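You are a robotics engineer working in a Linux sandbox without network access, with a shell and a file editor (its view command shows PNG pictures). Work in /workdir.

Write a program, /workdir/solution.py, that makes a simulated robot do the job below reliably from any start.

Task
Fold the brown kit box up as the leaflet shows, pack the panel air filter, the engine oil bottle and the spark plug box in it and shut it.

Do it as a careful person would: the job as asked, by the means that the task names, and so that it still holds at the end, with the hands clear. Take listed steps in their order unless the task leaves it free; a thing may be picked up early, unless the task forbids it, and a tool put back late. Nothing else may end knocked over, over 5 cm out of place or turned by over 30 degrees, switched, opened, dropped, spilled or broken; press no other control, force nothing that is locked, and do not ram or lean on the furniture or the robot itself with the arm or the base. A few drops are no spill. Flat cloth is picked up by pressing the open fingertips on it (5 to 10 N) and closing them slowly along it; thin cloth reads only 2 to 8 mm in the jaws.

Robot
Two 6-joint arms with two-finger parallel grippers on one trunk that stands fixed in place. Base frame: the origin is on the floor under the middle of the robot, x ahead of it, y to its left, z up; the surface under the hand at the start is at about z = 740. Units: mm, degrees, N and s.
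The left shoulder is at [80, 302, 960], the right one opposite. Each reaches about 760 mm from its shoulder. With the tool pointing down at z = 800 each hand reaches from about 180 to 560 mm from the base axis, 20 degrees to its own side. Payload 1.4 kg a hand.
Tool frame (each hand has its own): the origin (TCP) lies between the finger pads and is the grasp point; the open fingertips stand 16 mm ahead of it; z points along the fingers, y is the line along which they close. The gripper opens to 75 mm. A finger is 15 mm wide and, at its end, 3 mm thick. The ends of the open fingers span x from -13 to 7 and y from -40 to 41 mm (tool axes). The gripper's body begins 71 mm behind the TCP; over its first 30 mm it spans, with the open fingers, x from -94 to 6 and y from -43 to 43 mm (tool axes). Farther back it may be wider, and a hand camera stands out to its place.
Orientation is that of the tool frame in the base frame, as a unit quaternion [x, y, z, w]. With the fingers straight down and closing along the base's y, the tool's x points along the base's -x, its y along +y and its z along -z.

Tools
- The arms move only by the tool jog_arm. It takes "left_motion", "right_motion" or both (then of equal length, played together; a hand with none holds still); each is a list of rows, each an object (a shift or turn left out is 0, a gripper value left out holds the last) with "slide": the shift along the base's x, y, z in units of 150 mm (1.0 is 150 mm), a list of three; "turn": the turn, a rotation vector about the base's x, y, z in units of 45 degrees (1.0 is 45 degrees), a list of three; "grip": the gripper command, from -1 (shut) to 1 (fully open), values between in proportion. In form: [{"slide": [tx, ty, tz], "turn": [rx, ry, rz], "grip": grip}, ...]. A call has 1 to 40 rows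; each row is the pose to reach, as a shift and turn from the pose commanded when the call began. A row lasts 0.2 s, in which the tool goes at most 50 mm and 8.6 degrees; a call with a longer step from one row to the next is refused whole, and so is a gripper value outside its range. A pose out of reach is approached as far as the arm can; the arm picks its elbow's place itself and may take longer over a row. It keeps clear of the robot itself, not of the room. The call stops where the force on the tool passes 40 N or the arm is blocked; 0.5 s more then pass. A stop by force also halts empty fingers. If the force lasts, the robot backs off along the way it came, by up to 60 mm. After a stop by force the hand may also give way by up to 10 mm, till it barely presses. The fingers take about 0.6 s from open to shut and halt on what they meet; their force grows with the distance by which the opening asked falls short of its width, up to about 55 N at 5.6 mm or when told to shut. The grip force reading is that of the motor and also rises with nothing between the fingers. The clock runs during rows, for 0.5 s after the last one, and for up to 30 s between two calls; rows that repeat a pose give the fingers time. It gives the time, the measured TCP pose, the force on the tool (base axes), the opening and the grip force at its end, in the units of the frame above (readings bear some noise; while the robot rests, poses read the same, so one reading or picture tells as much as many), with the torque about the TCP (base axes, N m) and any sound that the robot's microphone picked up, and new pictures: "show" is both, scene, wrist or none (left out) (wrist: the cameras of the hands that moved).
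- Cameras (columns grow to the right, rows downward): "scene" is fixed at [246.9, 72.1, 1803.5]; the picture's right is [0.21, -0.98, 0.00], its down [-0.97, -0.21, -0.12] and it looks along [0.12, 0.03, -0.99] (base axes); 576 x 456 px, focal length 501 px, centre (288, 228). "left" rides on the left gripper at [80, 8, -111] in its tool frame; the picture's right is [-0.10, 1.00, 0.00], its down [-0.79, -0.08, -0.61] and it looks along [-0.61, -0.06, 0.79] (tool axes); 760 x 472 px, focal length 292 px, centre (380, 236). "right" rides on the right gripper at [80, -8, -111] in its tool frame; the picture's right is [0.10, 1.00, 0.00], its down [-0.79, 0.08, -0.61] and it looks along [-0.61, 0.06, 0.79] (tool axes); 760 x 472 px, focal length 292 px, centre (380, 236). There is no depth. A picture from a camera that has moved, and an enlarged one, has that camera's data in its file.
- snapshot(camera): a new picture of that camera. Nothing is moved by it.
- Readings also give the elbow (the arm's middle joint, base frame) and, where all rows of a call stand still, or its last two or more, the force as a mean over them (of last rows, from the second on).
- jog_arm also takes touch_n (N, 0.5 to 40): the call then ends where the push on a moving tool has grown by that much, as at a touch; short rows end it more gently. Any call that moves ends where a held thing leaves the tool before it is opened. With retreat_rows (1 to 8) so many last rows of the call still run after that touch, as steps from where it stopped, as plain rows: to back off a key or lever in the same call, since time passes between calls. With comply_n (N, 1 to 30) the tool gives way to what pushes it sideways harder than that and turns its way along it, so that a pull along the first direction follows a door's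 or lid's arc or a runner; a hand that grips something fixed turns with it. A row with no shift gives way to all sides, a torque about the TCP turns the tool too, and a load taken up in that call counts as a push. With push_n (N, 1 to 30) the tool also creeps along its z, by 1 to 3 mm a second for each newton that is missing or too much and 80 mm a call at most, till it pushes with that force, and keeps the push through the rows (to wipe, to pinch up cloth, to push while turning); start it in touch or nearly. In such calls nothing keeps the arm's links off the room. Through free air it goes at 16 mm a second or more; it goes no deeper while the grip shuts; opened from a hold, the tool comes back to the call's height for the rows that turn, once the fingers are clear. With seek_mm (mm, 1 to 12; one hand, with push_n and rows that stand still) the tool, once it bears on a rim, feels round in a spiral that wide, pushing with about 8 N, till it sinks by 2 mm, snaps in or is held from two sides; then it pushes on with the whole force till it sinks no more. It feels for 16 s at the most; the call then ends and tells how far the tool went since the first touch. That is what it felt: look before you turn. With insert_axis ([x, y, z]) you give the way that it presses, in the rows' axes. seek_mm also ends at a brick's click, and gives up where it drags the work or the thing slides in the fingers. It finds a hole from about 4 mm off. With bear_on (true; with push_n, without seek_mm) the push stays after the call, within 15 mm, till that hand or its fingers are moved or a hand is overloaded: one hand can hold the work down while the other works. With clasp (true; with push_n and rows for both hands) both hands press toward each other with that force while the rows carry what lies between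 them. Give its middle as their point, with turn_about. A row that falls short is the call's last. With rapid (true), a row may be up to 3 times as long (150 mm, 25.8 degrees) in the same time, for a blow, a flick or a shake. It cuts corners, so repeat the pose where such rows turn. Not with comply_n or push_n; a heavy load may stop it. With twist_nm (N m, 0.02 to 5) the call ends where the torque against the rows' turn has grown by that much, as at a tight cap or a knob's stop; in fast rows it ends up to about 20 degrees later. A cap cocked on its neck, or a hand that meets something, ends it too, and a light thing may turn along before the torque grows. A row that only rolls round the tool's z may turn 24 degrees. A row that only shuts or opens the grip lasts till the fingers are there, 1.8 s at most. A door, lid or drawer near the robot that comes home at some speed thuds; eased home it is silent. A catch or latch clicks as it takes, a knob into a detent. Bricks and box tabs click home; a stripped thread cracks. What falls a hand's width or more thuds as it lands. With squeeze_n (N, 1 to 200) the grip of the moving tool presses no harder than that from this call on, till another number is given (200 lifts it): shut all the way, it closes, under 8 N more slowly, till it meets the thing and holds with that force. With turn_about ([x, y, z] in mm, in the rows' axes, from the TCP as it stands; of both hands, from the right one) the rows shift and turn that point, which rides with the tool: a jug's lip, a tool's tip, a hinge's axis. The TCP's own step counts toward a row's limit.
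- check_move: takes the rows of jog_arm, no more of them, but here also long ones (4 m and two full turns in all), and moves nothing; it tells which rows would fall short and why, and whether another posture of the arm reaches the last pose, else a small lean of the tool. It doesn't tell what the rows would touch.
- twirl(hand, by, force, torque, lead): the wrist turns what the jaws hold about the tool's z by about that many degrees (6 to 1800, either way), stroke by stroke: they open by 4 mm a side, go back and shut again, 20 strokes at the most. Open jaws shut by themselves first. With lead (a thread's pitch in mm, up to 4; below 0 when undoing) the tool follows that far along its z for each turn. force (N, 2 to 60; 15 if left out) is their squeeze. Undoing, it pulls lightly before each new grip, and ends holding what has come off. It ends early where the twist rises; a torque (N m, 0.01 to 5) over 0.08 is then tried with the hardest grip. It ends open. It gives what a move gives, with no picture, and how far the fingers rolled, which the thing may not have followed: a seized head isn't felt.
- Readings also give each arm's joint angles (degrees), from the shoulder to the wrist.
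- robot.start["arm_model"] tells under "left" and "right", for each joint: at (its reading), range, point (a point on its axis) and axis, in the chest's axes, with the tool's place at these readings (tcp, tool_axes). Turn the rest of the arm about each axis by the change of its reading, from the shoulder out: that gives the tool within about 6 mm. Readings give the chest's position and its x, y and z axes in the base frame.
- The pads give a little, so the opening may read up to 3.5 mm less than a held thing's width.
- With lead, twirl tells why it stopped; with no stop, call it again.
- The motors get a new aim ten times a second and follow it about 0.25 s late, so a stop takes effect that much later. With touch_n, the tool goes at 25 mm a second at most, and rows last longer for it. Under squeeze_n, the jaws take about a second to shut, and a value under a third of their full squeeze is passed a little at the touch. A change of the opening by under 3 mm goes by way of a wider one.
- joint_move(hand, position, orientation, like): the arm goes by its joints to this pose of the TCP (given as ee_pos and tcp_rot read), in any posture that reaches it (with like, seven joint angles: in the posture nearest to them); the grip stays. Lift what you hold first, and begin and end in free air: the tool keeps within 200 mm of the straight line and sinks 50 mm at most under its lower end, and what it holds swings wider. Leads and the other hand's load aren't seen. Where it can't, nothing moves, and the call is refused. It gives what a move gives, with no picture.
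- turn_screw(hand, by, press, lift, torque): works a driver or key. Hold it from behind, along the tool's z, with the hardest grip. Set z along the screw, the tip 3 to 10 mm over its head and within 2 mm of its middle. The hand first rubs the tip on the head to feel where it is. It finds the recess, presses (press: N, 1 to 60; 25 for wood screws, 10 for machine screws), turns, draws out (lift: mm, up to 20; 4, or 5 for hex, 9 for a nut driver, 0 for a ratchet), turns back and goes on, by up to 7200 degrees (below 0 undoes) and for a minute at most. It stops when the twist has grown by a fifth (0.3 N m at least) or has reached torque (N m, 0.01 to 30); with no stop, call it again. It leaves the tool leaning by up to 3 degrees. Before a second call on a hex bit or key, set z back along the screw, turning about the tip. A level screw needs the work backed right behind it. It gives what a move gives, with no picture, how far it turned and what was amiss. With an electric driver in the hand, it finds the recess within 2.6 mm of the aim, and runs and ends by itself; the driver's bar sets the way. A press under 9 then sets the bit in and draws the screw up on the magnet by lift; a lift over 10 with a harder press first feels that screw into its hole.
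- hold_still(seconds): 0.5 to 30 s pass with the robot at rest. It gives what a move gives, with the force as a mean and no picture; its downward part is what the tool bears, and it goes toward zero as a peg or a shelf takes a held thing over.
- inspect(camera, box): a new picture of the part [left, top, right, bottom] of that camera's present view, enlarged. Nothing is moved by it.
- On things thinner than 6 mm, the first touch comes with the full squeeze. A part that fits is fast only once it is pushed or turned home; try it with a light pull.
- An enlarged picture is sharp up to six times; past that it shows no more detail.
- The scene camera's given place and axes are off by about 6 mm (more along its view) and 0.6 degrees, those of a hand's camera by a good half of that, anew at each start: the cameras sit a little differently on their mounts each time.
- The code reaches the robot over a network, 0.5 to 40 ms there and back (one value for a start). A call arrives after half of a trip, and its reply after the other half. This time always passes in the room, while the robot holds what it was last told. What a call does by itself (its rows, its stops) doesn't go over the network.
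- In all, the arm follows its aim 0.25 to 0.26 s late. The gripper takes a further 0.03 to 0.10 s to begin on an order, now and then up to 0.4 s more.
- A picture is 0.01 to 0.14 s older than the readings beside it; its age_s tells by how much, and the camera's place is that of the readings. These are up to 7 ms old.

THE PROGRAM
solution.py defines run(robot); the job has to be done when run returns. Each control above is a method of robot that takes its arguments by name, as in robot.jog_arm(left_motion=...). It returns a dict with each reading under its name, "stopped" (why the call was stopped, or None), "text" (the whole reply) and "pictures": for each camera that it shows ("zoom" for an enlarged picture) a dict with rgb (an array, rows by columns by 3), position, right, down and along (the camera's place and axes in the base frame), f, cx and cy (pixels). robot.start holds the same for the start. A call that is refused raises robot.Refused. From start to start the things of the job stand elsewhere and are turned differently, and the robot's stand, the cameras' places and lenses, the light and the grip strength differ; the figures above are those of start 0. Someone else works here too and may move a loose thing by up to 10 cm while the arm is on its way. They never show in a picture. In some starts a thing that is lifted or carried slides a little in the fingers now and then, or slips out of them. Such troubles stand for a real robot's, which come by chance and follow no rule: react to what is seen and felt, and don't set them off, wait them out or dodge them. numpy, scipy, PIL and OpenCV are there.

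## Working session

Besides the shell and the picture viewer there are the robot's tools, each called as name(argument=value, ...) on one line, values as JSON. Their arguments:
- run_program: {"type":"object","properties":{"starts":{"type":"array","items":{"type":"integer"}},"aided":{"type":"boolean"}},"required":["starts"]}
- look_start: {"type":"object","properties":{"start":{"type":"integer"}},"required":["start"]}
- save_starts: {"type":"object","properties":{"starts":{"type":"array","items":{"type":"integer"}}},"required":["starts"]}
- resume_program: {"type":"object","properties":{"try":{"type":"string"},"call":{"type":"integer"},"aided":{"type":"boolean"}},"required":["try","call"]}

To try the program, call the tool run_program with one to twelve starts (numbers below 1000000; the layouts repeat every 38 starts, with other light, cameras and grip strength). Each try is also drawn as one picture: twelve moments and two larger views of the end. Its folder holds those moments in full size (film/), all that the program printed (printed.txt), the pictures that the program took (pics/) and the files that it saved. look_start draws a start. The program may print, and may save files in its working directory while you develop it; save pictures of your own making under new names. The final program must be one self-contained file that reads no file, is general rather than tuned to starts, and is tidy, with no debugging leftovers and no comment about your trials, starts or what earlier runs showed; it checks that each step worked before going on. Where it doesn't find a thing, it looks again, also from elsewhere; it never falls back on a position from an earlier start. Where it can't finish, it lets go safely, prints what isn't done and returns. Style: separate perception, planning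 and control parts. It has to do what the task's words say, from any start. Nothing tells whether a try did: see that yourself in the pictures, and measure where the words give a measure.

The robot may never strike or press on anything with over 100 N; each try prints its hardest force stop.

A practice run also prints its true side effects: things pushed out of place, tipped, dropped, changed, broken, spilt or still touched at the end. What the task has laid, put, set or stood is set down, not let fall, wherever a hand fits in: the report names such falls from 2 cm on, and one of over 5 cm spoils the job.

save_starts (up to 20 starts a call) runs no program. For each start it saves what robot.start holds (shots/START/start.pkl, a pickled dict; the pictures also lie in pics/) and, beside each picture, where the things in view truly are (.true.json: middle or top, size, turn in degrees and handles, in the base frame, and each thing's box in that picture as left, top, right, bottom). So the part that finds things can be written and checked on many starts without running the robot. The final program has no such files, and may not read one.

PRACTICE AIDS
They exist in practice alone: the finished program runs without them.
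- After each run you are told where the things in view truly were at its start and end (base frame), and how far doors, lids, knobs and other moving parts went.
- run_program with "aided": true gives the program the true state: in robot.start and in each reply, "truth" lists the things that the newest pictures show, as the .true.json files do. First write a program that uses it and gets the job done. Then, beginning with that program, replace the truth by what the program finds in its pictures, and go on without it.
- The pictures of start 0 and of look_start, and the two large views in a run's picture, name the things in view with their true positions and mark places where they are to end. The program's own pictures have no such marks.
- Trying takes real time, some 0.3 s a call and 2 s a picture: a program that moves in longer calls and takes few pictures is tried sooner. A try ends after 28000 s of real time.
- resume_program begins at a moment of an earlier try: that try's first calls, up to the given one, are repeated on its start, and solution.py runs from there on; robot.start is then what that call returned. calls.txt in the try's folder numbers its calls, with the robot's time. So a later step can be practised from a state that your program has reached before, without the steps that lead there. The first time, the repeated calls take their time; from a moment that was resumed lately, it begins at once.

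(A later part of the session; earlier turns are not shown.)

```bash
cd /workdir; cat src/h_skills.py
```

```text
# ======================================================================================================
# Control: handling the parts
# ======================================================================================================

def take_part(world, part, hand, frame, hold):
    """Looks at a part once more from just above it and grips it. Gives the frame that it was taken in."""
    arms = world.arms
    arms.swing(hand, raised(frame @ hold, HOVER))
    arms.grip(hand, 75)
    seen = find_part(world.snapshot(hand), part)
    if seen is None:
        raise Mishap(f"the {part.name} isn't under the hand")
    found = min((seen.pose, seen.pose @ planar(0, 0, 180)), key=lambda T: apart(T, frame)[1])
    if apart(found, frame).max() > 25 or not arms.model[hand].reaches(found @ hold, 1):
        raise Mishap(f"the {part.name} has moved")
    arms.move({hand: [raised(found @ hold, seen.size[2] + 8), found @ hold]})
    arms.grip(hand, 0, squeeze=PART_SQUEEZE)
    if abs(arms.opening(hand) - seen.size[1]) > 6:
        raise Mishap(f"the fingers missed the {part.name}")
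    return found


def carry_part(world, part, hand, path):
    """Takes the held part along a path and sets it down at the end, or back at the start if the way is blocked."""
    arms, width, passed = world.arms, world.arms.opening(hand), [world.arms.goal[hand].T]
    try:
        for T in path[:-1]:
            arms.move({hand: T}, carrying=True)
            passed.append(T)
        arms.move({hand: path[-1]}, speed=70, carrying=True)
        if arms.where(hand)[2, 3] > path[-1][2, 3] + 7:
            raise Mishap(f"something lies under the {part.name}")
    except Mishap:
        if arms.opening(hand) > width - 4:
            arms.move({hand: passed[::-1]}, speed=100, carrying=True)
        raise
    arms.grip(hand, width + 8)
    arms.move({hand: raised(path[-1], 80)})


def carrying_height(world):
    return 12 + max(seen.size[2] for seen in world.parts.values())


def pull_part(world, part):
    plan = plan_pull(world.arms.model, world.parts[part])
    if plan is None:
        raise Mishap(f"the {part.name} is out of reach")
    hand, path = plan
    world.arms.swing(hand, path[0])
    world.arms.grip(hand, 0)
    world.arms.move({hand: path[1:]}, speed=80)


def park_part(world, part):
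    """Lays a part down beside the place of work, turned so that it can be packed from there."""
    plan = plan_parking(world.arms.model, world.parts[part], taken_cells(world, part))
    if plan is None:
        return pull_part(world, part)
    hand, frame, hold, spot = plan
    frame, height = take_part(world, part, hand, frame, hold), carrying_height(world)
    return carry_part(world, part, hand, [raised(frame @ hold, height), raised(spot @ hold, height), spot @ hold])


def pack_part(world, part):
    seen = world.parts[part]
    grasp = next(plan_grasps(world.arms.model, seen.pose, (PACKING_PITCH, 35)), None)
    if grasp is None:
        park_part(world, part)
        return
    hand, frame, hold = grasp
    frame, height = take_part(world, part, hand, frame, hold), carrying_height(world)
    slot, beside = slot_pose(world.box, part, seen.size), world.box @ planar(-170 * SIDE[hand], -8, 90)
    way = [raised(frame, height), raised(beside, 72), raised(slot @ planar(-6, 0, 0), 70), raised(slot, 45), slot]
    carry_part(world, part, hand, [T @ hold for T in way])
    world.arms.move({hand: raised(beside @ planar(-30, 0, 0) @ hold, 110)})


# ======================================================================================================
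# Control: moving the blank and raising its front and back walls
# ======================================================================================================

def slide_blank(world):
    """Slides the flat blank between two fingertips that stand on the table."""
    arms, flat = world.arms, max(world.folds.values()) < 7
    plan = plan_slide(arms.model, world.box, world.bench.crosswise, world.table, NOOK_PAIRS if flat else NOOK_PAIRS[:1])
    if plan is None:
        raise Mishap("the blank is out of the hands' reach")
    nooks, way = plan
    first, last = nook_poses(way[0], nooks, 14), nook_poses(way[-1], nooks, 14)
    along = [first] + [nook_poses(station, nooks, -4) for station in way]
    for hand in HANDS:
        arms.swing(hand, raised(first[hand], 60))
    arms.move({hand: Aim(raised(first[hand], 10), opening=0) for hand in HANDS}, settle=3)
    levels = arms.feel_table(first)
    arms.move({hand: [raised(poses[hand], levels[hand] - 0.2) for poses in along] for hand in HANDS}, speed=60)
    world.box = way[-1]
    arms.move({hand: [raised(blend(along[-1][hand], last[hand], 0.5), 3), raised(last[hand], 50)] for hand in HANDS})


def arc(u, crease, radius, angle, behind=0.0):
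    """A place behind a flap that turns up about a crease along u."""
    return np.array([u, crease + radius * cos(angle) + behind * sin(angle), radius * sin(angle) - behind * cos(angle)])


def arc_force(angle, turning, inward=0.0):
    return np.array([0, -turning * sin(angle) - inward * cos(angle), turning * cos(angle) - inward * sin(angle)])


class Pin:
    """A shut hand that pins the box to the table with its fingertips."""

    def __init__(self, world, hand, place, stance, point=(6, 2, 16), press=20):
        self.arms, self.hand, self.side = world.arms, hand, Side(world.box, hand)
        self.place, self.stance, self.point, self.press = np.add(place, CARD / 2 * EZ), stance, point, press

    def above(self, height, outward=0):
        return self.side.aim(self.place + [0, outward, height], self.stance, self.point, opening=0)

    def against(self, force=(0, 0, 0)):
        """Presses down and takes up most of the force that the other hand exerts."""
        return self.side.aim(self.place, self.stance, self.point, (-0.7 * force[0], 0.7 * force[1], -self.press), 0)

    def take(self):
        self.arms.move({self.hand: self.above(12)}, settle=2)
        self.arms.move({self.hand: [self.above(-1.5), self.against()]}, speed=80)

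    def leave(self, height=80, outward=0):
        self.arms.move({self.hand: [self.above(0), self.above(12), self.above(height, outward)]})


def pry(world, hand, pin, u, length, lift, stages, curl=0.0):
    """Lifts a flat flap by friction on its cut edge, so far that it keeps a gap for a fingertip."""
    arms, side = world.arms, Side(world.box, hand)

    def pad(angle, gap=0, height=0, force=(0, 0, 0)):
        radius = length * (1 - curl * (angle / 40) ** 2) + gap
        return side.aim(arc(u, 59, radius, angle, CARD / 2) + height * EZ, (0, 5.5), (0, 20, 16), force, 40)

    arms.swing(hand, pad(0, 6, 70).T)
    arms.move({hand: pad(0, 5, 10)}, settle=1)
    level = arms.feel_table({hand: pad(0, 5).T})[hand]
    for top, thrust in stages:
        arms.move({hand: [pad(0, 5, level - 1), pad(0, -8, level - 1)]}, speed=40)
        angles = np.r_[0, np.linspace(0, top, 5)]
        forces = [arc_force(angle, lift * min(1, angle / 14) - 3 * (angle == 0), thrust) for angle in angles]
        arms.move({hand: [pad(angle, 0, level, force) for angle, force in zip(angles, forces)],
                   pin.hand: [pin.against(force) for force in forces]}, speed=90)
        arms.move({hand: [pad(top / 3, force=arc_force(0, 0, thrust / 2)), pad(top / 4, 8)],
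                   pin.hand: [pin.against()] * 2}, speed=80)
    arms.move({hand: [pad(0, 14, 45), pad(0, 20, 130)]})


def pry_front_wall(world):
    pin = Pin(world, "right", (-25, 20, 0), (15, 25), (6, 0, 16), 22)
    world.arms.swing(pin.hand, pin.above(90).T)
    pin.take()
    pry(world, "left", pin, -25, 58.4, 4.7, ((19, 14), (32, 12)))
    pin.leave(90)


def pry_lid(world):
    pin = Pin(world, "left", (-20, 15, 0), (20, 55))
    world.arms.swing(pin.hand, pin.above(80).T)
    pin.take()
    pry(world, "right", pin, -20, WALL + LID + TUCK, 1.3, ((26, 7.5), (42, 7)), 0.08)
    pin.leave()


class Pusher:
    """A shut hand whose tip gets under the front or back wall and turns it about its crease."""

    def __init__(self, world, hand, u, last_lean):
        self.arms, self.hand, self.side = world.arms, hand, Side(world.box, hand)
        self.u, self.last_lean = u, last_lean

    def tip(self, v, z, lean=58, force=(0, 0, 0)):
        return self.side.aim((self.u, v, z), (20, lean), (3, 0, 16), force, 0)

    def behind(self, angle, force=(0, 0, 0)):
        return self.tip(*arc(0, 59, 49, angle, 4)[1:], np.interp(angle, (20, 138), (58, self.last_lean)), force)

    def wedge(self, pin):
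        self.arms.move({self.hand: self.tip(126, 3)}, speed=80)
        self.arms.move({self.hand: [self.tip(116, 3), self.tip(108, 4)],
                        pin.hand: [pin.against(), pin.against((0, -8, 0))]}, speed=60)

    def turn(self, pin, first, last):
        angles = np.linspace(first, last, 2 + int((last - first) / 10))
        forces = [arc_force(angle, min(5.3, (angle - first) / 4 + 1)) for angle in angles]
        self.arms.move({self.hand: list(map(self.behind, angles, forces)), pin.hand: list(map(pin.against, forces))},
                       speed=80)

    def release(self, pin, last):
        angles = np.linspace(last, 0.45 * last, 6)[1:]
        self.arms.move({self.hand: list(map(self.behind, angles)), pin.hand: [pin.against()] * 5}, speed=100)


def fold_back_wall(world):
    """Lifts the lid out of the way and bends the back wall well past upright, since it springs back."""
    arms, push = world.arms, Pusher(world, "right", -20, 35)
    pin = Pin(world, "left", (-10, 5, 0), (0, 50), (0, 2, 16))
    arms.swing(pin.hand, pin.above(80).T)
    arms.swing(push.hand, push.tip(330, 70, 50).T)
    pin.take()
    arms.move({push.hand: [push.tip(315, 20, 50), push.tip(300, 8)]}, settle=1)
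    lifting = ((20, 140), (40, 140), (58, 130), (66, 95), (66, 40))
    arms.move({push.hand: [push.tip(255, 12)] + [push.tip(*arc(0, 117, r, angle, 3)[1:]) for angle, r in lifting]})
    push.wedge(pin)
    push.turn(pin, 12, 80)
    push.release(pin, 80)
    pin.leave(15)
    pin = Pin(world, "left", (-10, 45, 0), (0, 54), (0, 2, 16))
    pin.take()
    push.turn(pin, 40, 145)
    pin.leave(25, 30)
    arms.move({pin.hand: [pin.side.aim(arc(-10, -14, 95, angle, 3) + 36 * EZ, (10, 70)) for angle in (15, 35, 55, 70)]})
    arms.wait(3)
    arms.move({pin.hand: pin.above(40, 30)})
    pin.take()
    push.release(pin, 145)
    arms.move({push.hand: [push.tip(140, 30), push.tip(260, 80, 40)]})
    pin.leave(70, 100)


def over_the_lid(world):
    """The way of the right hand to the middle of the box that lies crosswise."""
    side = Side(world.box, "right")
    return [side.aim((-60, 260, 260), (28, 20)).T, side.aim((-35, 10, 250), (28, 0)).T]


def fold_front_wall(world):
    arms, push = world.arms, Pusher(world, "left", -30, 52)
    pin = Pin(world, "right", (-30, 10, 0), (28, 0), (6, 0, 16))
    arms.swing(push.hand, push.tip(170, 80).T)
    arms.move({pin.hand: over_the_lid(world) + [pin.above(150)]})
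    pin.take()
    arms.move({push.hand: push.tip(140, 25)}, settle=1)
    push.wedge(pin)
    push.turn(pin, 12, 145)
    arms.wait(8)
    push.release(pin, 145)
    arms.move({push.hand: [push.tip(140, 40), push.tip(200, 120, 40)]})
    pin.leave(100)
    arms.move({pin.hand: over_the_lid(world)[::-1]})


def carry_box(world):
    """Takes the box by its front wall and sets it down facing the robot."""
    arms, start, goal, wall = world.arms, world.box, world.bench.facing, world.folds["front"]
    crosswise = apart(start, goal)[1] > 40
    grasp = rot(EX, 90 - wall) @ rot(EY, 25) @ rot(EZ, 180) @ DOWN

    def grip(box, height, opening=None):
        return Aim(box @ tool_at(grasp, (40, -59 - height * cos(wall), height * sin(wall))), opening=opening)

    if crosswise:
        arms.move({"right": over_the_lid(world)})
    else:
        arms.swing("right", grip(start, 110).T)
    arms.move({"right": grip(start, 90, 60)}, settle=1)
    arms.move({"right": grip(start, 30)})
    arms.pinch("right", "the front wall")
    arms.move({"right": [grip(blend(start, goal, t), 31) for t in np.linspace(0, 1, 9)]}, speed=80, carrying=True)
    world.box = goal
    arms.grip("right", 50)
    arms.move({"right": grip(goal, 120)})


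# ======================================================================================================
# Control: the ears and the side walls
# ======================================================================================================

# Pitch, lean, turn and roll of the hand with the back (1) or front (-1) ear at 0, 60, 110 and 150 degrees.
EAR_STANCES = {1: ((10, 35, 35, 38), (55, 45, 20, 5), (0, 0, 0, 0), (0, -15, -45, -60)),
               -1: ((35, 25, 5, -5), (10, 20, 25, 24), (0, 0, 0, 0), (-60, -55, -40, -20))}


def ear_aim(side, end, angle, push=0):
    """The shut fingertips behind the back or front ear as it stands at an angle."""
    wall, radius, height = 80 - 4 * end, np.interp(angle, (60, 110), (44, 41)), np.interp(angle, (80, 140), (24, 10))
    _, v, inward = arc(0, 90, radius, angle, 4)
    place = end * (59 + height * cos(wall) - inward * sin(wall)), v, height * sin(wall) + inward * cos(wall)
    stance = [np.interp(angle, (0, 60, 110, 150), values) for values in EAR_STANCES[end]]
    return side.aim(place, stance, force=(-end * push * cos(angle), -push * sin(angle), 0), opening=0)


def fold_ears(world, hand):
    """Lays those ears of one side that still stand out flat against their walls, from where they spring back."""
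    arms, side = world.arms, Side(world.box, hand)
    pin = Pin(world, other(hand), (-10, 125, 0), (20, 30), press=14)
    arms.swing(pin.hand, pin.above(90).T)
    pin.take()

    def fold(end, far, near):
        start = ear_aim(side, end, -25)
        arms.swing(hand, pose(place=side.vector(far)) @ start.T)
        arms.move({hand: [Aim(pose(place=side.vector(near)) @ start.T, opening=0), start]})
        arms.move({hand: [ear_aim(side, end, angle, np.clip(angle / 15, 0, 1.5)) for angle in range(-10, 171, 15)]})
        arms.wait(6)

    if world.folds[hand + " back ear"] < EAR_IN:
        fold(1, (-10, 50, 65), (0, 30, 0))
        arms.move({hand: [ear_aim(side, 1, angle) for angle in range(150, 59, -15)] + [side.aim((0, 150, 80), (30, 30))]})
    if world.folds[hand + " front ear"] < EAR_IN:
        fold(-1, (0, 0, 80), (0, 0, 45))
        way_back = ((150, 8), (130, 18), (110, 20), (90, 22), (90, 70))
        arms.move({hand: [raised(ear_aim(side, -1, angle).T, z) for angle, z in way_back]})
    pin.leave(90)


def wall_aim(side, angle, push=0):
    """Angles up to 90 raise the outer wall; the next 180 roll the inner wall over with the inner finger."""
    radius, behind = np.interp(angle, (195, 240, 265), (43, 39, 30)), np.interp(angle, (150, 200), (4, 1.4))
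    outer, rim = min(angle, 90), angle - max(angle - 90, 0) / 2
    place = arc(0, 93.2, WALL, outer) + arc(0, 0, 6.8, rim) + arc(0, 0, radius, angle, behind)
    opening = max(0, np.interp(angle, (110, 160), (0, 1)) * (np.interp(angle, (180, 230), (104, 95)) - place[1]))
    stance = np.interp(angle, (20, 130), (15, 34)), np.interp(angle, (20, 90, 170, 215), (58, 45, 15, 0))
    return side.aim(place, stance, (0, -opening / 2, 16), arc_force(angle, push), opening)


class Clamp:
    """A hand that grips the box on its own side and can tip it about the outermost edge there."""

    def __init__(self, world, hand, T, edge, point):
        self.arms, self.hand, self.side = world.arms, hand, Side(world.box, hand)
        self.T, self.edge, self.point = T, edge, apply(inv(T), self.side.point(point))

    def tipped(self, angle):
        return hinge(self.side.point((0, self.edge, 0)), -self.side.sign * self.side.vector(EX), angle) @ self.T

    def against(self, press, force=(0, 0, 0)):
        return Aim(self.T, self.side.vector((0, 0.7 * force[1], -press)), self.point)

    def leave(self):
        self.arms.move({self.hand: self.T})
        self.arms.grip(self.hand, 36)
        self.arms.move({self.hand: [raised(self.T, 48), raised(drawn_back(self.T, 40), 48)]})


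def clamp_back_ear(world, hand):
    """Grips the back ear and with it draws the back wall upright."""
    arms, side, corner = world.arms, Side(world.box, hand), (59, 88, 0)

    def grip(wall, height=0, opening=None):
        T = hinge(side.point(corner), side.axes @ EY, 92 - wall) @ side.aim((24, 85, 16), (46, 0, -7)).T
        return Aim(raised(T, height), opening=opening)

    arms.swing(hand, grip(80, 80).T)
    arms.move({hand: [grip(76, 55, 40)] * 3 + [grip(68), grip(68, opening=10)]}, settle=1)
    arms.pinch(hand, "the back ear", squeeze=6)
    arms.move({hand: [grip(74), grip(80), grip(86), grip(92), grip(92, -3), grip(92)]}, speed=50)
    arms.pinch(hand, "the back ear")
    return Clamp(world, hand, grip(87.5).T, 215, corner)


def clamp_side_wall(world, hand):
    T = Side(world.box, hand).aim((0, 90, 36), (25, 0), (0, 0, 0)).T
    world.arms.swing(hand, drawn_back(T, 85))
    world.arms.move({hand: [Aim(drawn_back(T, 60), opening=50)] * 3 + [T]})
    world.arms.pinch(hand, "the side wall", squeeze=25)
    return Clamp(world, hand, T, 95, (0, 90, 36))


def right_front_wall(world, hand):
    """Pinches the front wall upright."""
    arms, side = world.arms, Side(world.box, hand)

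    def grip(u, z=30, opening=None):
        return side.aim((u, 42, z), (0, 35, 0, 90), opening=opening)

    arms.swing(hand, grip(-68, 100).T)
    arms.move({hand: [grip(-68, 80, 50)] * 3 + [grip(-68), grip(-63, opening=24), grip(-59, opening=8)]}, settle=1)
    arms.pinch(hand, "the front wall")
    arms.grip(hand, 40)
    arms.move({hand: grip(-59, 110)})


def lock_side_wall(world, hand):
    """Presses on the rim, so that the inner wall's tabs click into the floor."""
    arms, side = world.arms, Side(world.box, hand)
    arms.move({hand: side.aim((0, 88, 72), (15, 0))})
    arms.grip(hand, 0)
    pressing = [side.aim((0, 88, 59.5), (15, 0), (4, 0, 16), (0, 0, -force)) for force in (0, 28, 28, 0)]
    arms.move({hand: pressing + [side.aim((0, 88, 75), (15, 0)), side.aim((-30, 120, 130), (22, 10))]}, speed=100)


def fold_side_wall(world, hand):
    """Tips the box to get under the side wall, raises it and rolls it over the ears."""
    arms, side, clicks = world.arms, Side(world.box, hand), world.arms.clicks
    if side_stands(world.folds, other(hand)):
        clamp, press = clamp_side_wall(world, other(hand)), 10
    else:
        clamp, press = clamp_back_ear(world, other(hand)), 6
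        arms.move({clamp.hand: clamp.against(press)})
        right_front_wall(world, hand)
    arms.swing(hand, side.aim((0, 250, 60), (15, 58)).T)
    arms.move({hand: side.aim((0, 240, 10), (15, 58), opening=0), clamp.hand: clamp.tipped(6)}, settle=2)
    arms.move({hand: side.aim((0, 200, 10), (15, 58))})
    arms.move({clamp.hand: [clamp.T, clamp.against(press)]}, speed=60)
    for angles in (range(15, 211, 15), (225, 240), (250, 260), (270,)):
        pushes = np.interp(angles, (15, 30, 90, 110, 180, 230), (0, 1.5, 1.5, 2.5, 3.5, 0))
        arms.move({hand: [wall_aim(side, angle, push) for angle, push in zip(angles, pushes)],
                   clamp.hand: [clamp.against(press, force) for force in map(arc_force, angles, pushes)]}, speed=80)
    arms.grip(hand, 0, squeeze=6)
    arms.move({hand: raised(wall_aim(side, 270).T, -20)}, speed=30)
    arms.grip(hand, 30)
    lock_side_wall(world, hand)
    world.clicks[hand] += arms.clicks - clicks
    clamp.leave()


# ======================================================================================================
# Control: the lid
# ======================================================================================================

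def flap_aim(box, hand, flap, gape, angle, back=0, opening=None):
    """A grip on the tuck flap or on a hand's own lid wing, or the pose that far back from it."""
    s, name = -SIDE[hand], flap if flap == "tuck" else f"{hand} {flap}"
    slant, x, y = (50, 25, 252) if flap == "tuck" else (40, 121, 189)
    along, across = np.array([-s * sin(slant), -cos(slant), 0]), np.array([s * cos(slant), -sin(slant), 0])
    grip = tool_at(np.c_[across, np.cross(along, across), along], (s * x, y, 0), (0, 0, 16 + back))
    return Aim(panel_poses(box, {"back": 87, "lid": 93 - gape, name: angle})[name] @ grip, opening=opening)


def wing_aims(box, stages, hands=HANDS):
    return {hand: [flap_aim(box, hand, "wing", *stage) for stage in stages] for hand in hands}


def crease_tuck(world, gape, wing):
    """Bends the tuck flap with the left hand while the right one holds the lid by its wing."""
    arms, box, tuck = world.arms, world.box, world.folds["tuck"]
    arms.swing("left", flap_aim(box, "left", "tuck", gape, tuck, 70).T)
    arms.move({"left": [flap_aim(box, "left", "tuck", gape, tuck, back, 70) for back in (70, 70, 70, 0)]})
    arms.pinch("left", "the tuck flap")
    stages = ((99, 30), (101, 60), (102, 84), (102, 84), (100, 60), (98, 40))
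    arms.move({"left": [flap_aim(box, "left", "tuck", *stage) for stage in stages],
               "right": [flap_aim(box, "right", "wing", stage[0], wing) for stage in stages]})
    arms.grip("left", 40)
    arms.move({"left": flap_aim(box, "left", "tuck", *stages[-1], 82)})
    return stages[-1][0]


def on_tuck(side, gape, height=0, push=0):
    """The shut fingertips on the tuck flap, close to its crease."""
    flap = rot(EY, gape - 36)
    place = [62, -20, WALL + height] + rot(EY, gape) @ [-LID, 0, 0] + flap @ [-14, 0, CARD / 2]
    return side.aim(place, (0, 25, 0, 75), (6, 0, 16), -push * flap @ EZ, 0)


def lower_lid(world):
    """Folds the tuck flap and the wings in and lowers the lid till the wings run inside the side walls."""
    arms, box, gape = world.arms, world.box, gape_of(world.folds)
    sides = {hand: Side(box, hand) for hand in HANDS}

    def take_wing(hand):
        arms.move(wing_aims(box, [(gape, world.folds[hand + " wing"], back, 65) for back in (60, 60, 60, 0)], [hand]))
        arms.pinch(hand, "the lid's wing")

    def leave_wing(hand):
        arms.grip(hand, 24)
        arms.move({hand: [flap_aim(box, hand, "wing", 49, 92, 26), sides[hand].aim((-40, 135, 100), (72, 0))]})

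    arms.swing("right", flap_aim(box, "right", "wing", gape, world.folds["right wing"], 60).T)
    take_wing("right")
    if world.folds["tuck"] < 30:
        gape = crease_tuck(world, gape, world.folds["right wing"])
    take_wing("left")
    arms.move(wing_aims(box, ((96, 20), (92, 40), (86, 60), (78, 80), (74, 93))))
    arms.move(wing_aims(box, ((66, 93), (58, 92), (49, 92))))
    leave_wing("right")
    side = sides["right"]
    arms.move({"right": [side.aim((-30, 130, 185), (15, 20, 0, 45), opening=0), on_tuck(side, 49, 35), on_tuck(side, 49, 2)]})
    leave_wing("left")
    arms.move({"left": sides["left"].aim((-60, 200, 130), (45, 15))})
    arms.move({"right": [on_tuck(side, gape, 0, 3) for gape in (45, 35, 25, 15, 8)]}, speed=80)
    arms.move({"right": [on_tuck(side, 28), on_tuck(side, 40, 15), on_tuck(side, 40, 45)]})


def ramp_aim(side, gape, tuck, push=0, back=0):
    """The sloping back of one finger against the tuck flap's edge, which slides down it as the flap folds."""
    edge = [63, -28, WALL] + rot(EY, gape) @ [-LID, 0, 0] + rot(EY, gape - tuck) @ [-TUCK, 0, CARD / 2]
    roll, nod = np.interp(tuck, (45, 85), (70, 90)), np.interp(tuck, (85, 105), (0, 5))
    place = edge - [back + np.interp(roll, (70, 90), (15, 7)), 0, np.interp(tuck, (40, 105), (13, 17))]
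    slope = np.interp(tuck, (45, 105), (38, 15))
    return side.aim(np.maximum(place, [-np.inf, -np.inf, 62]), (0, 15, 0, roll, nod), (0, 15, 16),
                    (push * cos(slope), 0, -push * sin(slope)), 30)


def on_lid(side, gape, height=0, push=0):
    lid = rot(EY, gape)
    return side.aim([62, 42, WALL] + lid @ [-78, 0, CARD / 2 + height], (-8, 52), (6, 2, 16), -push * lid @ EZ, 0)


def tuck_in(world):
    """The right hand folds the tuck flap under and guides it like a shoehorn while the left one lowers the lid."""
    arms, left, right = world.arms, Side(world.box, "left"), Side(world.box, "right")
    gape, tuck = gape_of(world.folds), world.folds["tuck"]
    nod = np.interp(gape, (30, 36), (8, 12))

    def horn(u, z, opening=0, force=(0, 0, 0)):
        return right.aim((u, -28, z), (0, 15, 0, 90, nod), (0, opening / 2, 16), force, opening)

    pin = Pin(world, "left", (10, 86, WALL), (10, 26), press=24)
    arms.swing("left", pin.above(50, 50).T)
    arms.swing("right", raised(ramp_aim(right, gape, tuck, back=20).T, 80))
    arms.move({"left": pin.above(30, 30)}, settle=2)
    pin.take()
    arms.move({"right": ramp_aim(right, gape, tuck, back=8)})
    stages = [(angle, np.interp(angle, (40, 60, 90), (2, 4, 4.5))) for angle in np.linspace(tuck, 104, 7)]
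    arms.move({"right": [ramp_aim(right, gape, *stage) for stage in stages],
               "left": [pin.against((push, 0, 0)) for _, push in stages]}, speed=60)
    arms.move({"right": horn(-56, 50, 30, (3, 0, 0))}, speed=60)
    arms.move({"right": horn(-58, 50, 12, (2, 0, 0))}, speed=60, settle=1)
    arms.pinch("right", "the front wall", squeeze=10)
    pin.leave(40, 20)
    arms.move({"right": horn(-62, 50, 0, (0, 0, -3)), "left": left.aim((15, 110, 140), (5, 45))})
    arms.move({"left": on_lid(left, gape + 6, 15)})
    arms.move({"left": [on_lid(left, gape + 3)] + [on_lid(left, g, 0, 12) for g in np.linspace(gape, 9, 5)]}, speed=30)
    arms.grip("right", 12)
    arms.move({"right": [horn(-62, 66, 12), horn(-72, 85, 12)]}, speed=60)
    arms.move({"right": right.aim((-80, 100, 140), (0, 25, 0, 90))})
    arms.move({"left": [on_lid(left, 4, 0, 12), on_lid(left, -1, 0, 22)]}, speed=50)
    arms.move({"left": on_lid(left, 0, 70)})
```

```bash
cd /workdir; cat src/f_plan.py src/i_job.py; cat dev/harness.py
```

```text
# ======================================================================================================
# Planning: aims, places to work at, and grasps
# ======================================================================================================

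class Aim:
    """A pose of the tool, the force that a point of it is to exert there, and the opening of the fingers."""

    def __init__(self, T, force=(0, 0, 0), point=TIP, opening=None):
        self.T, self.opening = T, opening
        self.wrench = np.r_[force, np.cross(T[:3, :3] @ np.asarray(point, float), force)]

    def toward(self, end, t):
        opening = self.opening if end.opening is None else self.opening + t * (end.opening - self.opening)
        between = Aim(blend(self.T, end.T, t), opening=float(np.clip(opening, 0, 75)))
        between.wrench = self.wrench + t * (end.wrench - self.wrench)
        return between

    def rows_to(self, end, step):
        (distance, angle), load = apart(self.T, end.T), np.linalg.norm((end.wrench - self.wrench)[:3])
        return int(np.ceil(max((distance + 2 * load) / step, angle / min(7.0, step) + load / 8, 0.1)))


class Side:
    """One hand's view of the box: u away from the robot, v toward that hand's side, z up from the floor's creases."""

    def __init__(self, box, hand):
        yaw = yaw_of(box)
        self.hand, self.sign = hand, SIDE[hand]
        self.axes, self.centre = rot(EZ, yaw - 90 * round(yaw / 90)), box[:3, 3]

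    def vector(self, v):
        return self.axes @ np.multiply(v, [1, self.sign, 1])

    def point(self, place):
        return self.centre + self.vector(place)

    def stance(self, pitch=0, lean=0, turn=0, roll=0, nod=0):
        """Pitch and nod point the fingers away from the robot, lean points them inward, roll is about them."""
        s = -self.sign
        tilt = rot(EY, -nod) @ rot(EX, s * lean) @ rot(EY, -pitch)
        return self.axes @ rot(EZ, s * turn) @ tilt @ rot(EZ, s * roll) @ DOWN

    def aim(self, place, stance, point=TIP, force=(0, 0, 0), opening=None):
        point = np.multiply(point, [1, self.sign, 1])
        return Aim(tool_at(self.stance(*stance), self.point(place), point), self.vector(force), point, opening)


REST = {hand: Side(pose(), hand).aim((235, 445, 950), (22, 22)).T for hand in HANDS}


def viewing_pose(model, target, tilt, turn=0, roll=0, distance=300):
    """A pose within reach from which the hand's camera has a target in view beyond the fingertips."""
    away = np.subtract(target, SHOULDER[model.hand])
    heading = np.degrees(np.arctan2(away[1], away[0]))
    for share, back in itertools.product((1, 0.7, 0.4, 0), range(0, 260, 10)):
        R = rot(EZ, heading + share * turn) @ rot(EY, -tilt) @ rot(EZ, share * (roll - turn)) @ DOWN
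        T = tool_at(R, target - back * rot(EZ, heading)[:, 0], (80 - 0.353 * distance, 0, 0.936 * distance - 111))
        T[2, 3] = max(T[2, 3], TABLE + 110)
        if model.reaches(T, 8):
            return T
    return REST[model.hand]


class Bench(NamedTuple):
    """The two poses of the box: crosswise, with the lid to the right, and facing, with the lid away from the robot."""
    crosswise: np.ndarray
    facing: np.ndarray


def plan_bench(table):
    """Puts the box as near the arms' best distance as it can be with its floor on the table and its flaps free."""
    room = distance_from(~table)

    def cost(x):
        under_floor, beyond = on_grid(room, [(x, 0)]), on_grid(room, [(x + 190, y) for y in (-40, 40)])
        return abs(x - 410) + 3 * max(0, 95 - under_floor.min()) + 6 * max(0, 42 - beyond.min())

    x = min(range(370, 465, 5), key=cost)
    return Bench(planar(x, 0, 180, TABLE + CARD / 2), planar(max(x - 10, 425), 0, -90, TABLE + CARD / 2))


# Inner corners of the blank's outline, each with the direction that leads out of it.
NOOKS = {"notch": ((0, -112), (0, -1)), "front ear": ((151, -67), (0.7, -0.7)), "back ear": ((151, 67), (0.7, 0.7)),
         "wing": ((108, 124), (0.92, 0.4)), "tuck": ((88, 230), (0.8, 0.6))}
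NOOK_PAIRS = (("front ear", "back ear"), ("front ear", "tuck"), ("front ear", "wing"), ("notch", "tuck"))


def slide_stations(blank, goal):
    middle = planar(0, 55, 0)
    return [blend(blank @ middle, goal @ middle, t) @ inv(middle) for t in np.linspace(0, 1, 13)]


def nook_poses(blank, nooks, gap, height=0):
    """Poses with each hand's shut fingertips on the table, a gap out of its nook."""
    poses = {}
    for hand, (corner, way_out) in nooks.items():
        place = apply(blank, [*(corner + gap * way_out), height - CARD / 2])
        reach = np.hypot(*(place - SHOULDER[hand])[:2])
        tilt = np.interp(reach, (420, 645), (0, 50)) + np.interp(place[0], (165, 240), (-42, 0))
        poses[hand] = tool_at(rot(EY, -tilt) @ rot(EZ, -90 * SIDE[hand]) @ DOWN, place + 1.5 * abs(sin(tilt)) * EZ)
    return poses


def plan_slide(models, blank, goal, table, pairs):
    """The two nooks by which the fingertips get the blank farthest toward the goal, and its poses on that way."""
    room, best, plan = distance_from(~table), 0, None
    for (first, second), mirror, hands in itertools.product(pairs, (1, -1), (HANDS, HANDS[::-1])):
        nooks = dict(zip(hands, (np.array(NOOKS[first]) * [mirror, 1], np.array(NOOKS[second]) * [-mirror, 1])))
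        way, skew = [], 0
        for station in slide_stations(blank, goal):
            poses = nook_poses(station, nooks, 12, 45)
            across = unit(poses["left"][:3, 3] - poses["right"][:3, 3])[1]
            footing = on_grid(room, [apply(T, TIP) for T in poses.values()]).min()
            if across < 0.55 or footing < 14 or not all(models[hand].reaches(T) for hand, T in poses.items()):
                break
            way, skew = way + [station], max(skew, 1 - across)
        score = len(way) - skew - 0.3 * (first == "notch" or second == "wing")
        if len(way) > 1 and score > best:
            best, plan = score, (nooks, way)
    return plan


PACKING_PITCH, HOVER, PART_SQUEEZE = 25, 60, 25


def hold_on_part(pitch, offset=0):
    """The tool's pose in a part's frame: fingers across its width, their tips just above its underside."""
    return tool_at(rot(EY, -pitch) @ DOWN, [offset, 0, 4.5 + 6 * abs(sin(pitch))])


def plan_grasps(models, lying, pitches):
    """Yields each hand that can pick a part up, the part's frame that it takes it in, and its hold on it."""
    hands = HANDS if lying[1, 3] > 0 else HANDS[::-1]
    frames = sorted((lying, lying @ planar(0, 0, 180)), key=lambda T: -T[0, 0])
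    for pitch, hand, frame in itertools.product(pitches, hands, frames):
        hold = hold_on_part(pitch, 15 * (pitch < 0))
        if all(models[hand].reaches(raised(frame @ hold, height)) for height in (0, HOVER)):
            yield hand, frame, hold


def busy_cells(blank, bench):
    """The part of the table that the blank and the hands sweep while the box is folded."""
    x = bench.crosswise[0, 3], bench.facing[0, 3]
    areas = [footprint([(u, v) for u in (x[0] - 140, max(x) + 70) for v in (-470, 400)]),
             footprint([(u, 0) for u in x], 240)]
    areas += [footprint(apply(station, at_height(OUTLINE)), 30) for station in slide_stations(blank, bench.crosswise)]
    return np.any(areas, axis=0)


def taken_cells(world, part):
    others = [footprint(seen.corners(), 22) for known, seen in world.parts.items() if known != part]
    return np.any([~world.table, busy_cells(world.box, world.bench), *others], axis=0)


def plan_parking(models, sighting, taken):
    """A grasp and a place off the taken cells to lay a part down, from where it can be packed later."""
    room, best, plan = distance_from(taken), -np.inf, None
    for hand, frame, hold in plan_grasps(models, sighting.pose, (PACKING_PITCH, 35, 12, 45, 0, -12)):
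        for reach, heading in itertools.product(range(380, 575, 15), range(-20, 60, 4)):
            place = SHOULDER[hand] + reach * rot(EZ, SIDE[hand] * heading)[:, 0]
            spot = planar(place[0], place[1], SIDE[hand] * heading / 2, TABLE)
            score = min(on_grid(room, apply(spot, [(-22, 0, 0), (22, 0, 0)])).min(), 50) - 0.02 * apart(frame, spot)[0]
            if score > best + 1 and all(models[hand].reaches(raised(spot @ hold, z), 8) for z in (0, HOVER)):
                best, plan = score, (hand, frame, hold, spot)
    return plan


def plan_pull(models, sighting):
    """The hand and the path of its shut fingertips that draw a part nearer from behind, or None."""
    centre = sighting.pose[:3, 3]
    hand = HANDS[int(centre[1] < 0)]
    away = (centre - SHOULDER[hand]) * [1, 1, 0]
    heading = rot(EZ, np.degrees(np.arctan2(away[1], away[0])))
    behind = np.min((sighting.size[:2] / 2 + 4) / (abs(sighting.pose[:2, :2].T @ heading[:2, 0]) + 1e-6))
    stroke = np.clip(np.linalg.norm(away) - 470, 40, 170)
    for pitch in range(25, 61, 5):
        R = heading @ rot(EY, -pitch) @ rot(EZ, -SIDE[hand] * np.interp(pitch, (40, 60), (0, 55))) @ DOWN
        start = behind + 8 + 14 * sin(pitch) / cos(pitch)
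        path = [tool_at(R, centre + heading @ [along, 0, z])
                for along, z in ((start - 20, 60), (start, 30), (start, 12), (start - stroke, 12), (start - stroke + 15, 60))]
        if all(models[hand].reaches(T, 3) for T in path):
            return hand, path
    return None


def slot_pose(box, part, size):
    """Where a part is set down in the box. Those at the walls are tipped inward, so the fingers clear the rim."""
    tip = 10 * np.sign(part.slot) * (abs(part.slot) > 20)
    return box @ planar(-part.slot, 2, 90, CARD / 2) @ hinge([0, -np.sign(tip) * size[1] / 2, 0], EX, tip)


# ======================================================================================================
# The job
# ======================================================================================================

class Step(NamedTuple):
    """A piece of work: what it does, the skill that does it, and the folds that it should leave."""
    name: str
    skill: object
    arguments: tuple = ()
    folds: dict = {}
    tries: int = 4


def wall_step(world):
    folds = world.folds
    for part in sorted(world.parts, key=lambda part: world.parts[part].pose[0, 3]):
        if (footprint(world.parts[part].corners()) & busy_cells(world.box, world.bench)).any():
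            return Step(f"move the {part.name} aside", park_part, (part,), tries=6)
    if folds["back"] < 25 and (apart(world.box, world.bench.crosswise) > (22, 6)).any():
        return Step("slide the blank between the hands", slide_blank, tries=9)
    if folds["front"] < 7:
        return Step("pry the front wall off the table", pry_front_wall, folds={"front": 13})
    if folds["back"] + folds["lid"] < 10:
        return Step("pry the lid off the table", pry_lid, folds={"lid": 18})
    if folds["back"] < WALL_UP:
        return Step("fold the back wall up", fold_back_wall, folds={"back": 76, "lid": 0})
    return Step("fold the front wall up", fold_front_wall, folds={"front": 84})


def next_step(world):
    """The first step of the leaflet that isn't seen to be done."""
    folds = world.folds
    if min(folds["front"], folds["back"]) < WALL_UP:
        return wall_step(world)
    if gape_of(folds) < 4:
        return None
    if gape_of(folds) < 55:
        return Step("tuck the flap in and shut the lid", tuck_in, folds={"lid": 95, "tuck": 84})
    if (apart(world.box, world.bench.facing) > (18, 6)).any():
        return Step("turn the box to face the robot", carry_box, tries=6)
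    for hand in HANDS:
        ears = {hand + " front ear": 102, hand + " back ear": 101}
        if min(folds[ear] for ear in ears) < EAR_IN and not side_stands(folds, hand):
            return Step(f"fold the {hand} ears in", fold_ears, (hand,), {**ears, "front": 75, "back": 69})
    for hand in HANDS:
        if not side_stands(folds, hand):
            square = {f"{hand} {name}": 90 for name in ("front ear", "back ear", "outer", "rim", "inner")}
            return Step(f"roll the {hand} side wall over", fold_side_wall, (hand,), {**square, "front": 85, "back": 86})
    for part in world.parts:
        return Step(f"pack the {part.name}", pack_part, (part,), tries=6)
    return Step("fold the wings in and lower the lid", lower_lid,
                folds={"lid": 59, "tuck": 39, "left wing": 87, "right wing": 87})


def prepare(world):
    for _ in range(3):
        if world.calibrate():
            break
    world.survey(PARTS)
    things = [apply(world.box, at_height(OUTLINE))] + [seen.corners() for seen in world.parts.values()]
    world.table = map_table([world.snapshot(name) for name in ("scene", *HANDS)], things)
    world.bench = plan_bench(world.table)


def work(world):
    tries = collections.Counter()
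    while step := next_step(world):
        tries[step.name] += 1
        if tries[step.name] > step.tries:
            raise Mishap(f"could not {step.name}")
        try:
            step.skill(world, *step.arguments)
        except Mishap as mishap:
            print(f"Trying to {step.name}: {mishap}")
            world.arms.withdraw()
        world.look(step.folds)
        if step.skill in (park_part, pack_part):
            world.survey(list(world.parts))


def run(robot):
    world = World(robot)
    try:
        prepare(world)
        work(world)
        print("The box is folded, packed and shut.")
    except Mishap as mishap:
        print(f"Not done: {mishap}.")
        world.arms.withdraw()


# ---------------- development harness ----------------
import pickle, os, time, builtins, traceback, sys
np.set_printoptions(precision=1, suppress=True, linewidth=220)
LIVE=not re.fullmatch('/workdir(/tmp|/dev)?',os.getcwd())
TRUE={'front wall':'front','back wall':'back','lid':'lid','tuck flap':'tuck'}
SHORT={'front':'F','back':'B','lid':'lid','tuck':'tuck'}
PIV={'front':(0,-59),'back':(0,59),'lid':(0,117),'tuck':(0,231.5)}
for _h,_s in (('left',-1),('right',1)):
    for _a,_b,_c,_p in (('lid wing','wing','w',(82,173.2)),('front ear','front ear','Fe',(90,-89)),('back ear','back ear','Be',(90,89)),('outer wall','outer','o',(93.2,0)),('wall top','rim','t',(151.2,0)),('inner wall','inner','i',(158,0))):
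        TRUE[f'{_h} {_a}']=f'{_h} {_b}';SHORT[f'{_h} {_b}']=_h[0].upper()+_c;PIV[f'{_h} {_b}']=(_p[0]*_s,_p[1])
def _w(f,a):
    with open(f if LIVE else '/dev/stdout','a') as o: builtins.print(re.sub(r'\[ ','[',re.sub(' +',' ',' '.join(map(str,a)))), file=o)
def detail(*a):
    if LIVE or '-v' in sys.argv: _w('detail.txt',a)
def print(*a):
    _w('log.txt',a)
    if LIVE: detail('#',*a)
class Spy:
    def __init__(s, robot, state=None):
        s.r, s.start, s.Refused = robot, robot.start, robot.Refused
        s.st=state or dict(n=0,things={},G=None,said={});s.fresh=[];s.take(robot.start)
    def take(s,out):
        if out.get('truth') is not None:
            s.fresh=out['truth']
            for t in out['truth']: s.st['things'][t['name']]=dict(t,n=s.st['n'])
    def __getattr__(s, name):
        f = getattr(s.r, name)
        def g(**k):
            try: out = f(**k)
            except s.Refused: s.st['n']+=REFUSED_COUNTS; raise
            s.st['n'] += 1; s.take(out)
            for key in out:
                if not key.startswith(('left_','right_','chest','text','truth','pictures','clock','stopped','taken','stops so')) and 'times;' not in key and 'joints allow' not in key: print('  NOTE', s.st['n'], key[:110], str(out[key])[:90])
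            if out.get('stopped'): detail('  STOP',s.st['n'],out['stopped'][:110])
            return out
        return g
    def folds(s,age=1e9): return {TRUE[k[14:]]:t['now'] for k,t in s.st['things'].items() if k[14:] in TRUE and s.st['n']-t['n']<=age}
    def box(s,age=3,raw=False):
        T={k:t for k,t in s.st['things'].items() if s.st['n']-t['n']<=age};b=s.st['things'].get('brown kit box')
        if not b: return None
        PP=panel_poses(pose(),s.folds());P=[(apply(PP[TRUE[k[14:]]],[*PIV[TRUE[k[14:]]],0]),t['pivot']) for k,t in T.items() if k[14:] in TRUE and 'wing' not in k]
        x=[*b['centre'][:2],b['yaw']]
        if len(P)>2:
            a,c=map(np.array,zip(*P));x=least_squares(lambda y:np.r_[(apply(planar(*y),a)-c)[:,:2].ravel(),(y-x)*('brown kit box' in T)],x,loss='soft_l1').x
        B=planar(*x,TABLE+CARD/2)
        return B if raw or s.st['G'] is None else s.st['G']@B
    def changes(s):
        now={SHORT[k]:round(v) for k,v in s.folds().items()};b=s.st['things'].get('brown kit box');said=s.st['said']
        if b: now.update(x=round(b['centre'][0]),y=round(b['centre'][1]),z=round(b['centre'][2]),yaw=round(b['yaw']),tilt=b['tilt'])
        out=[f'{k}={v}' for k,v in now.items() if abs(v-said.get(k,0))>=2 and not said.update({k:v})]
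        for p in PARTS:
            t=s.st['things'].get(p.name)
            if t and np.abs(np.subtract(t['centre'],said.get(p.name,0))).max()>2: said[p.name]=t['centre'];out.append(f"{p.name.split()[1]}{np.int32(t['centre'])}{t['yaw']:.0f}t{t['tilt']}")
        return ' '.join(out)
REFUSED_COUNTS=1
def xyy(B): return f'({B[0,3]:.1f},{B[1,3]:.1f},{yaw_of(B):.1f})'
def fstr(f): return ' '.join(f'{v}={f[k]:.0f}' for k,v in SHORT.items() if abs(f.get(k,0))>1.6)
def _plain(o):
    c=type(o).__name__
    if c in globals() and isinstance(o,tuple): return ('__t',c,tuple(_plain(v) for v in o))
    if c in globals() and hasattr(o,'__dict__'): return ('__o',c,{k:_plain(v) for k,v in o.__dict__.items() if k!='robot'})
    return {_plain(k):_plain(v) for k,v in o.items() if k!='pictures'} if isinstance(o,dict) else [_plain(v) for v in o] if isinstance(o,list) else o
def _back(o):
    if isinstance(o,tuple) and o and isinstance(o[0],str) and o[0]=='__t':
        if o[1]=='Part': return next(p for p in PARTS if p.name==o[2][0])
        return globals()[o[1]](*map(_back,o[2]))
    if isinstance(o,tuple) and o and isinstance(o[0],str) and o[0]=='__o':
        x=object.__new__(globals()[o[1]]);x.__dict__.update(_back(o[2]));return x
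    return {_back(k):_back(v) for k,v in o.items()} if isinstance(o,dict) else [_back(v) for v in o] if isinstance(o,list) else o
def save(W):
    import zlib
    if LIVE: pickle.dump((W.robot.st['n'],zlib.compress(pickle.dumps((W.robot.st,_plain(W))))),open('ck.pkl','ab'))
def load(robot,name,call):
    import zlib
    f=open(f'/workdir/runs/{name}/ck.pkl','rb');n=-1
    while n<call: n,d=pickle.load(f)
    assert n==call,n
    st,d=pickle.loads(zlib.decompress(d));W=_back(d)
    if robot: W.robot=W.arms.robot=Spy(robot,st)
    return W
_call=Arms.call
def _logged(A,control,**k):
    stop=_call(A,control,**k);W=Spy.W;out=[]
    if W.box is None: return stop
    fr=[f for f in traceback.extract_stack() if f.name not in ('_logged','play','move','swing','grip','pinch','wait')][-1]
    for h in HANDS:
        if h+'_motion' in k or abs(A.reply[h+'_ee_pos'][1])<330:
            S=Side(W.box,h);f=lambda v:(S.axes.T@v)*[1,S.sign,1];tip=apply(A.where(h),TIP)
            out.append(f"{h[0]}{f(tip-S.centre).round().astype(int)}F{f(-A.force(h)).round().astype(int)}o{A.opening(h):.1f}")
    detail(A.robot.st['n'],fr.name,'SW' if 'like' in k else '',*out,A.robot.changes())
    return stop
Arms.call=_logged
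_pinit=Picture.__init__
def _pi(s,data,camera): _pinit(s,data,camera);s.data=data
Picture.__init__=_pi
_fit=fit_box
USE_TRUTH=True
def fit_box(pictures,box,folds,expected):
    R=Spy.W.robot;t=time.process_time();B,F=_fit(pictures,box,folds,expected);t=time.process_time()-t;Bt=R.box();Ft={**folds,**R.folds()}
    if LIVE: pickle.dump(dict(pics=[dict(png=cv2.imencode('.png',p.data['rgb'])[1],f=p.data['f'],cx=p.data['cx'],cy=p.data['cy'],camera=p.camera) for p in pictures],box=box,folds=folds,expected=expected,true_box=Bt,true_folds=Ft,fresh=list(R.folds(3)),got=(B,F),n=R.st['n']),open(f"look_{R.st['n']:04d}.pkl",'wb'))
    if Bt is None: print('   est',xyy(B),fstr(F),f'{t:.1f}s');return B,F
    print('   true',xyy(Bt),fstr(Ft),'' if USE_TRUTH==2 else f"| err {xyy(inv(Bt)@B)} {fstr({k:F[k]-v for k,v in R.folds(3).items() if abs(F[k]-v)>3})} {t:.1f}s")
    return (Bt,Ft) if USE_TRUTH else (B,F)
_next=next_step
STOP_AT=None
def next_step(W):
    R=W.robot
    if R.st['G'] is None and R.box() is not None: R.st['G']=W.box@inv(R.box(9,True));print('frame',xyy(R.st['G']),'box',xyy(W.box),'bench',W.bench.crosswise[0,3],W.bench.facing[0,3])
    step=_next(W);save(W)
    print(R.st['n'],f"{W.arms.reply.get('clock',0):.0f}s",step and step.name)
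    if step and STOP_AT and re.search(STOP_AT,step.name): return None
    return step
RESUME=None
_run=run
_winit=World.__init__
def _wi(s,robot): Spy.W=s;_winit(s,robot)
World.__init__=_wi
def run(robot):
    t=time.time()
    try:
        if RESUME:
            Spy.W=W=load(robot,*RESUME)
            if type(robot).__name__=='Fake': robot.attach(W)
            globals().get('main',work)(W)
        else: _run(Spy(robot))
    except Exception as e: print('EXC',*[f'{f.name}:{f.lineno}' for f in traceback.extract_tb(e.__traceback__)][-5:],repr(e)[:300])
    print('end call',Spy.W.robot.st['n'],f"clock {Spy.W.arms.reply.get('clock',0):.0f}",'real',round(time.time()-t))
    if LIVE and QUIET: robot.inspect(camera='scene',box=[0,0,20,20])
QUIET=True
_find=find_part
def find_part(picture,part,*a):
    r=_find(picture,part,*a)
    if LIVE:
        R=Spy.W.robot;t=R.st['things'].get(part.name);G=R.st['G']
        if t and G is not None:
            Tt=G@planar(*t['centre'][:2],t['yaw'],TABLE)
            if r:
                e=min((inv(Tt)@r.pose@planar(0,0,k) for k in (0,180)),key=lambda T:abs(yaw_of(T)))
                if picture.camera[2,3]<1200 or apart(e,pose()).max()>4: detail('  find',R.st['n'],part.name[:5],'cam z',int(picture.camera[2,3]),f'misfit {r.misfit:.1f} err',xyy(e),r.size)
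            elif picture.camera[2,3]<1200: pickle.dump((picture.data,picture.camera,part.name,Tt),open(f"miss_{R.st['n']}.pkl",'wb'))
    return r
```

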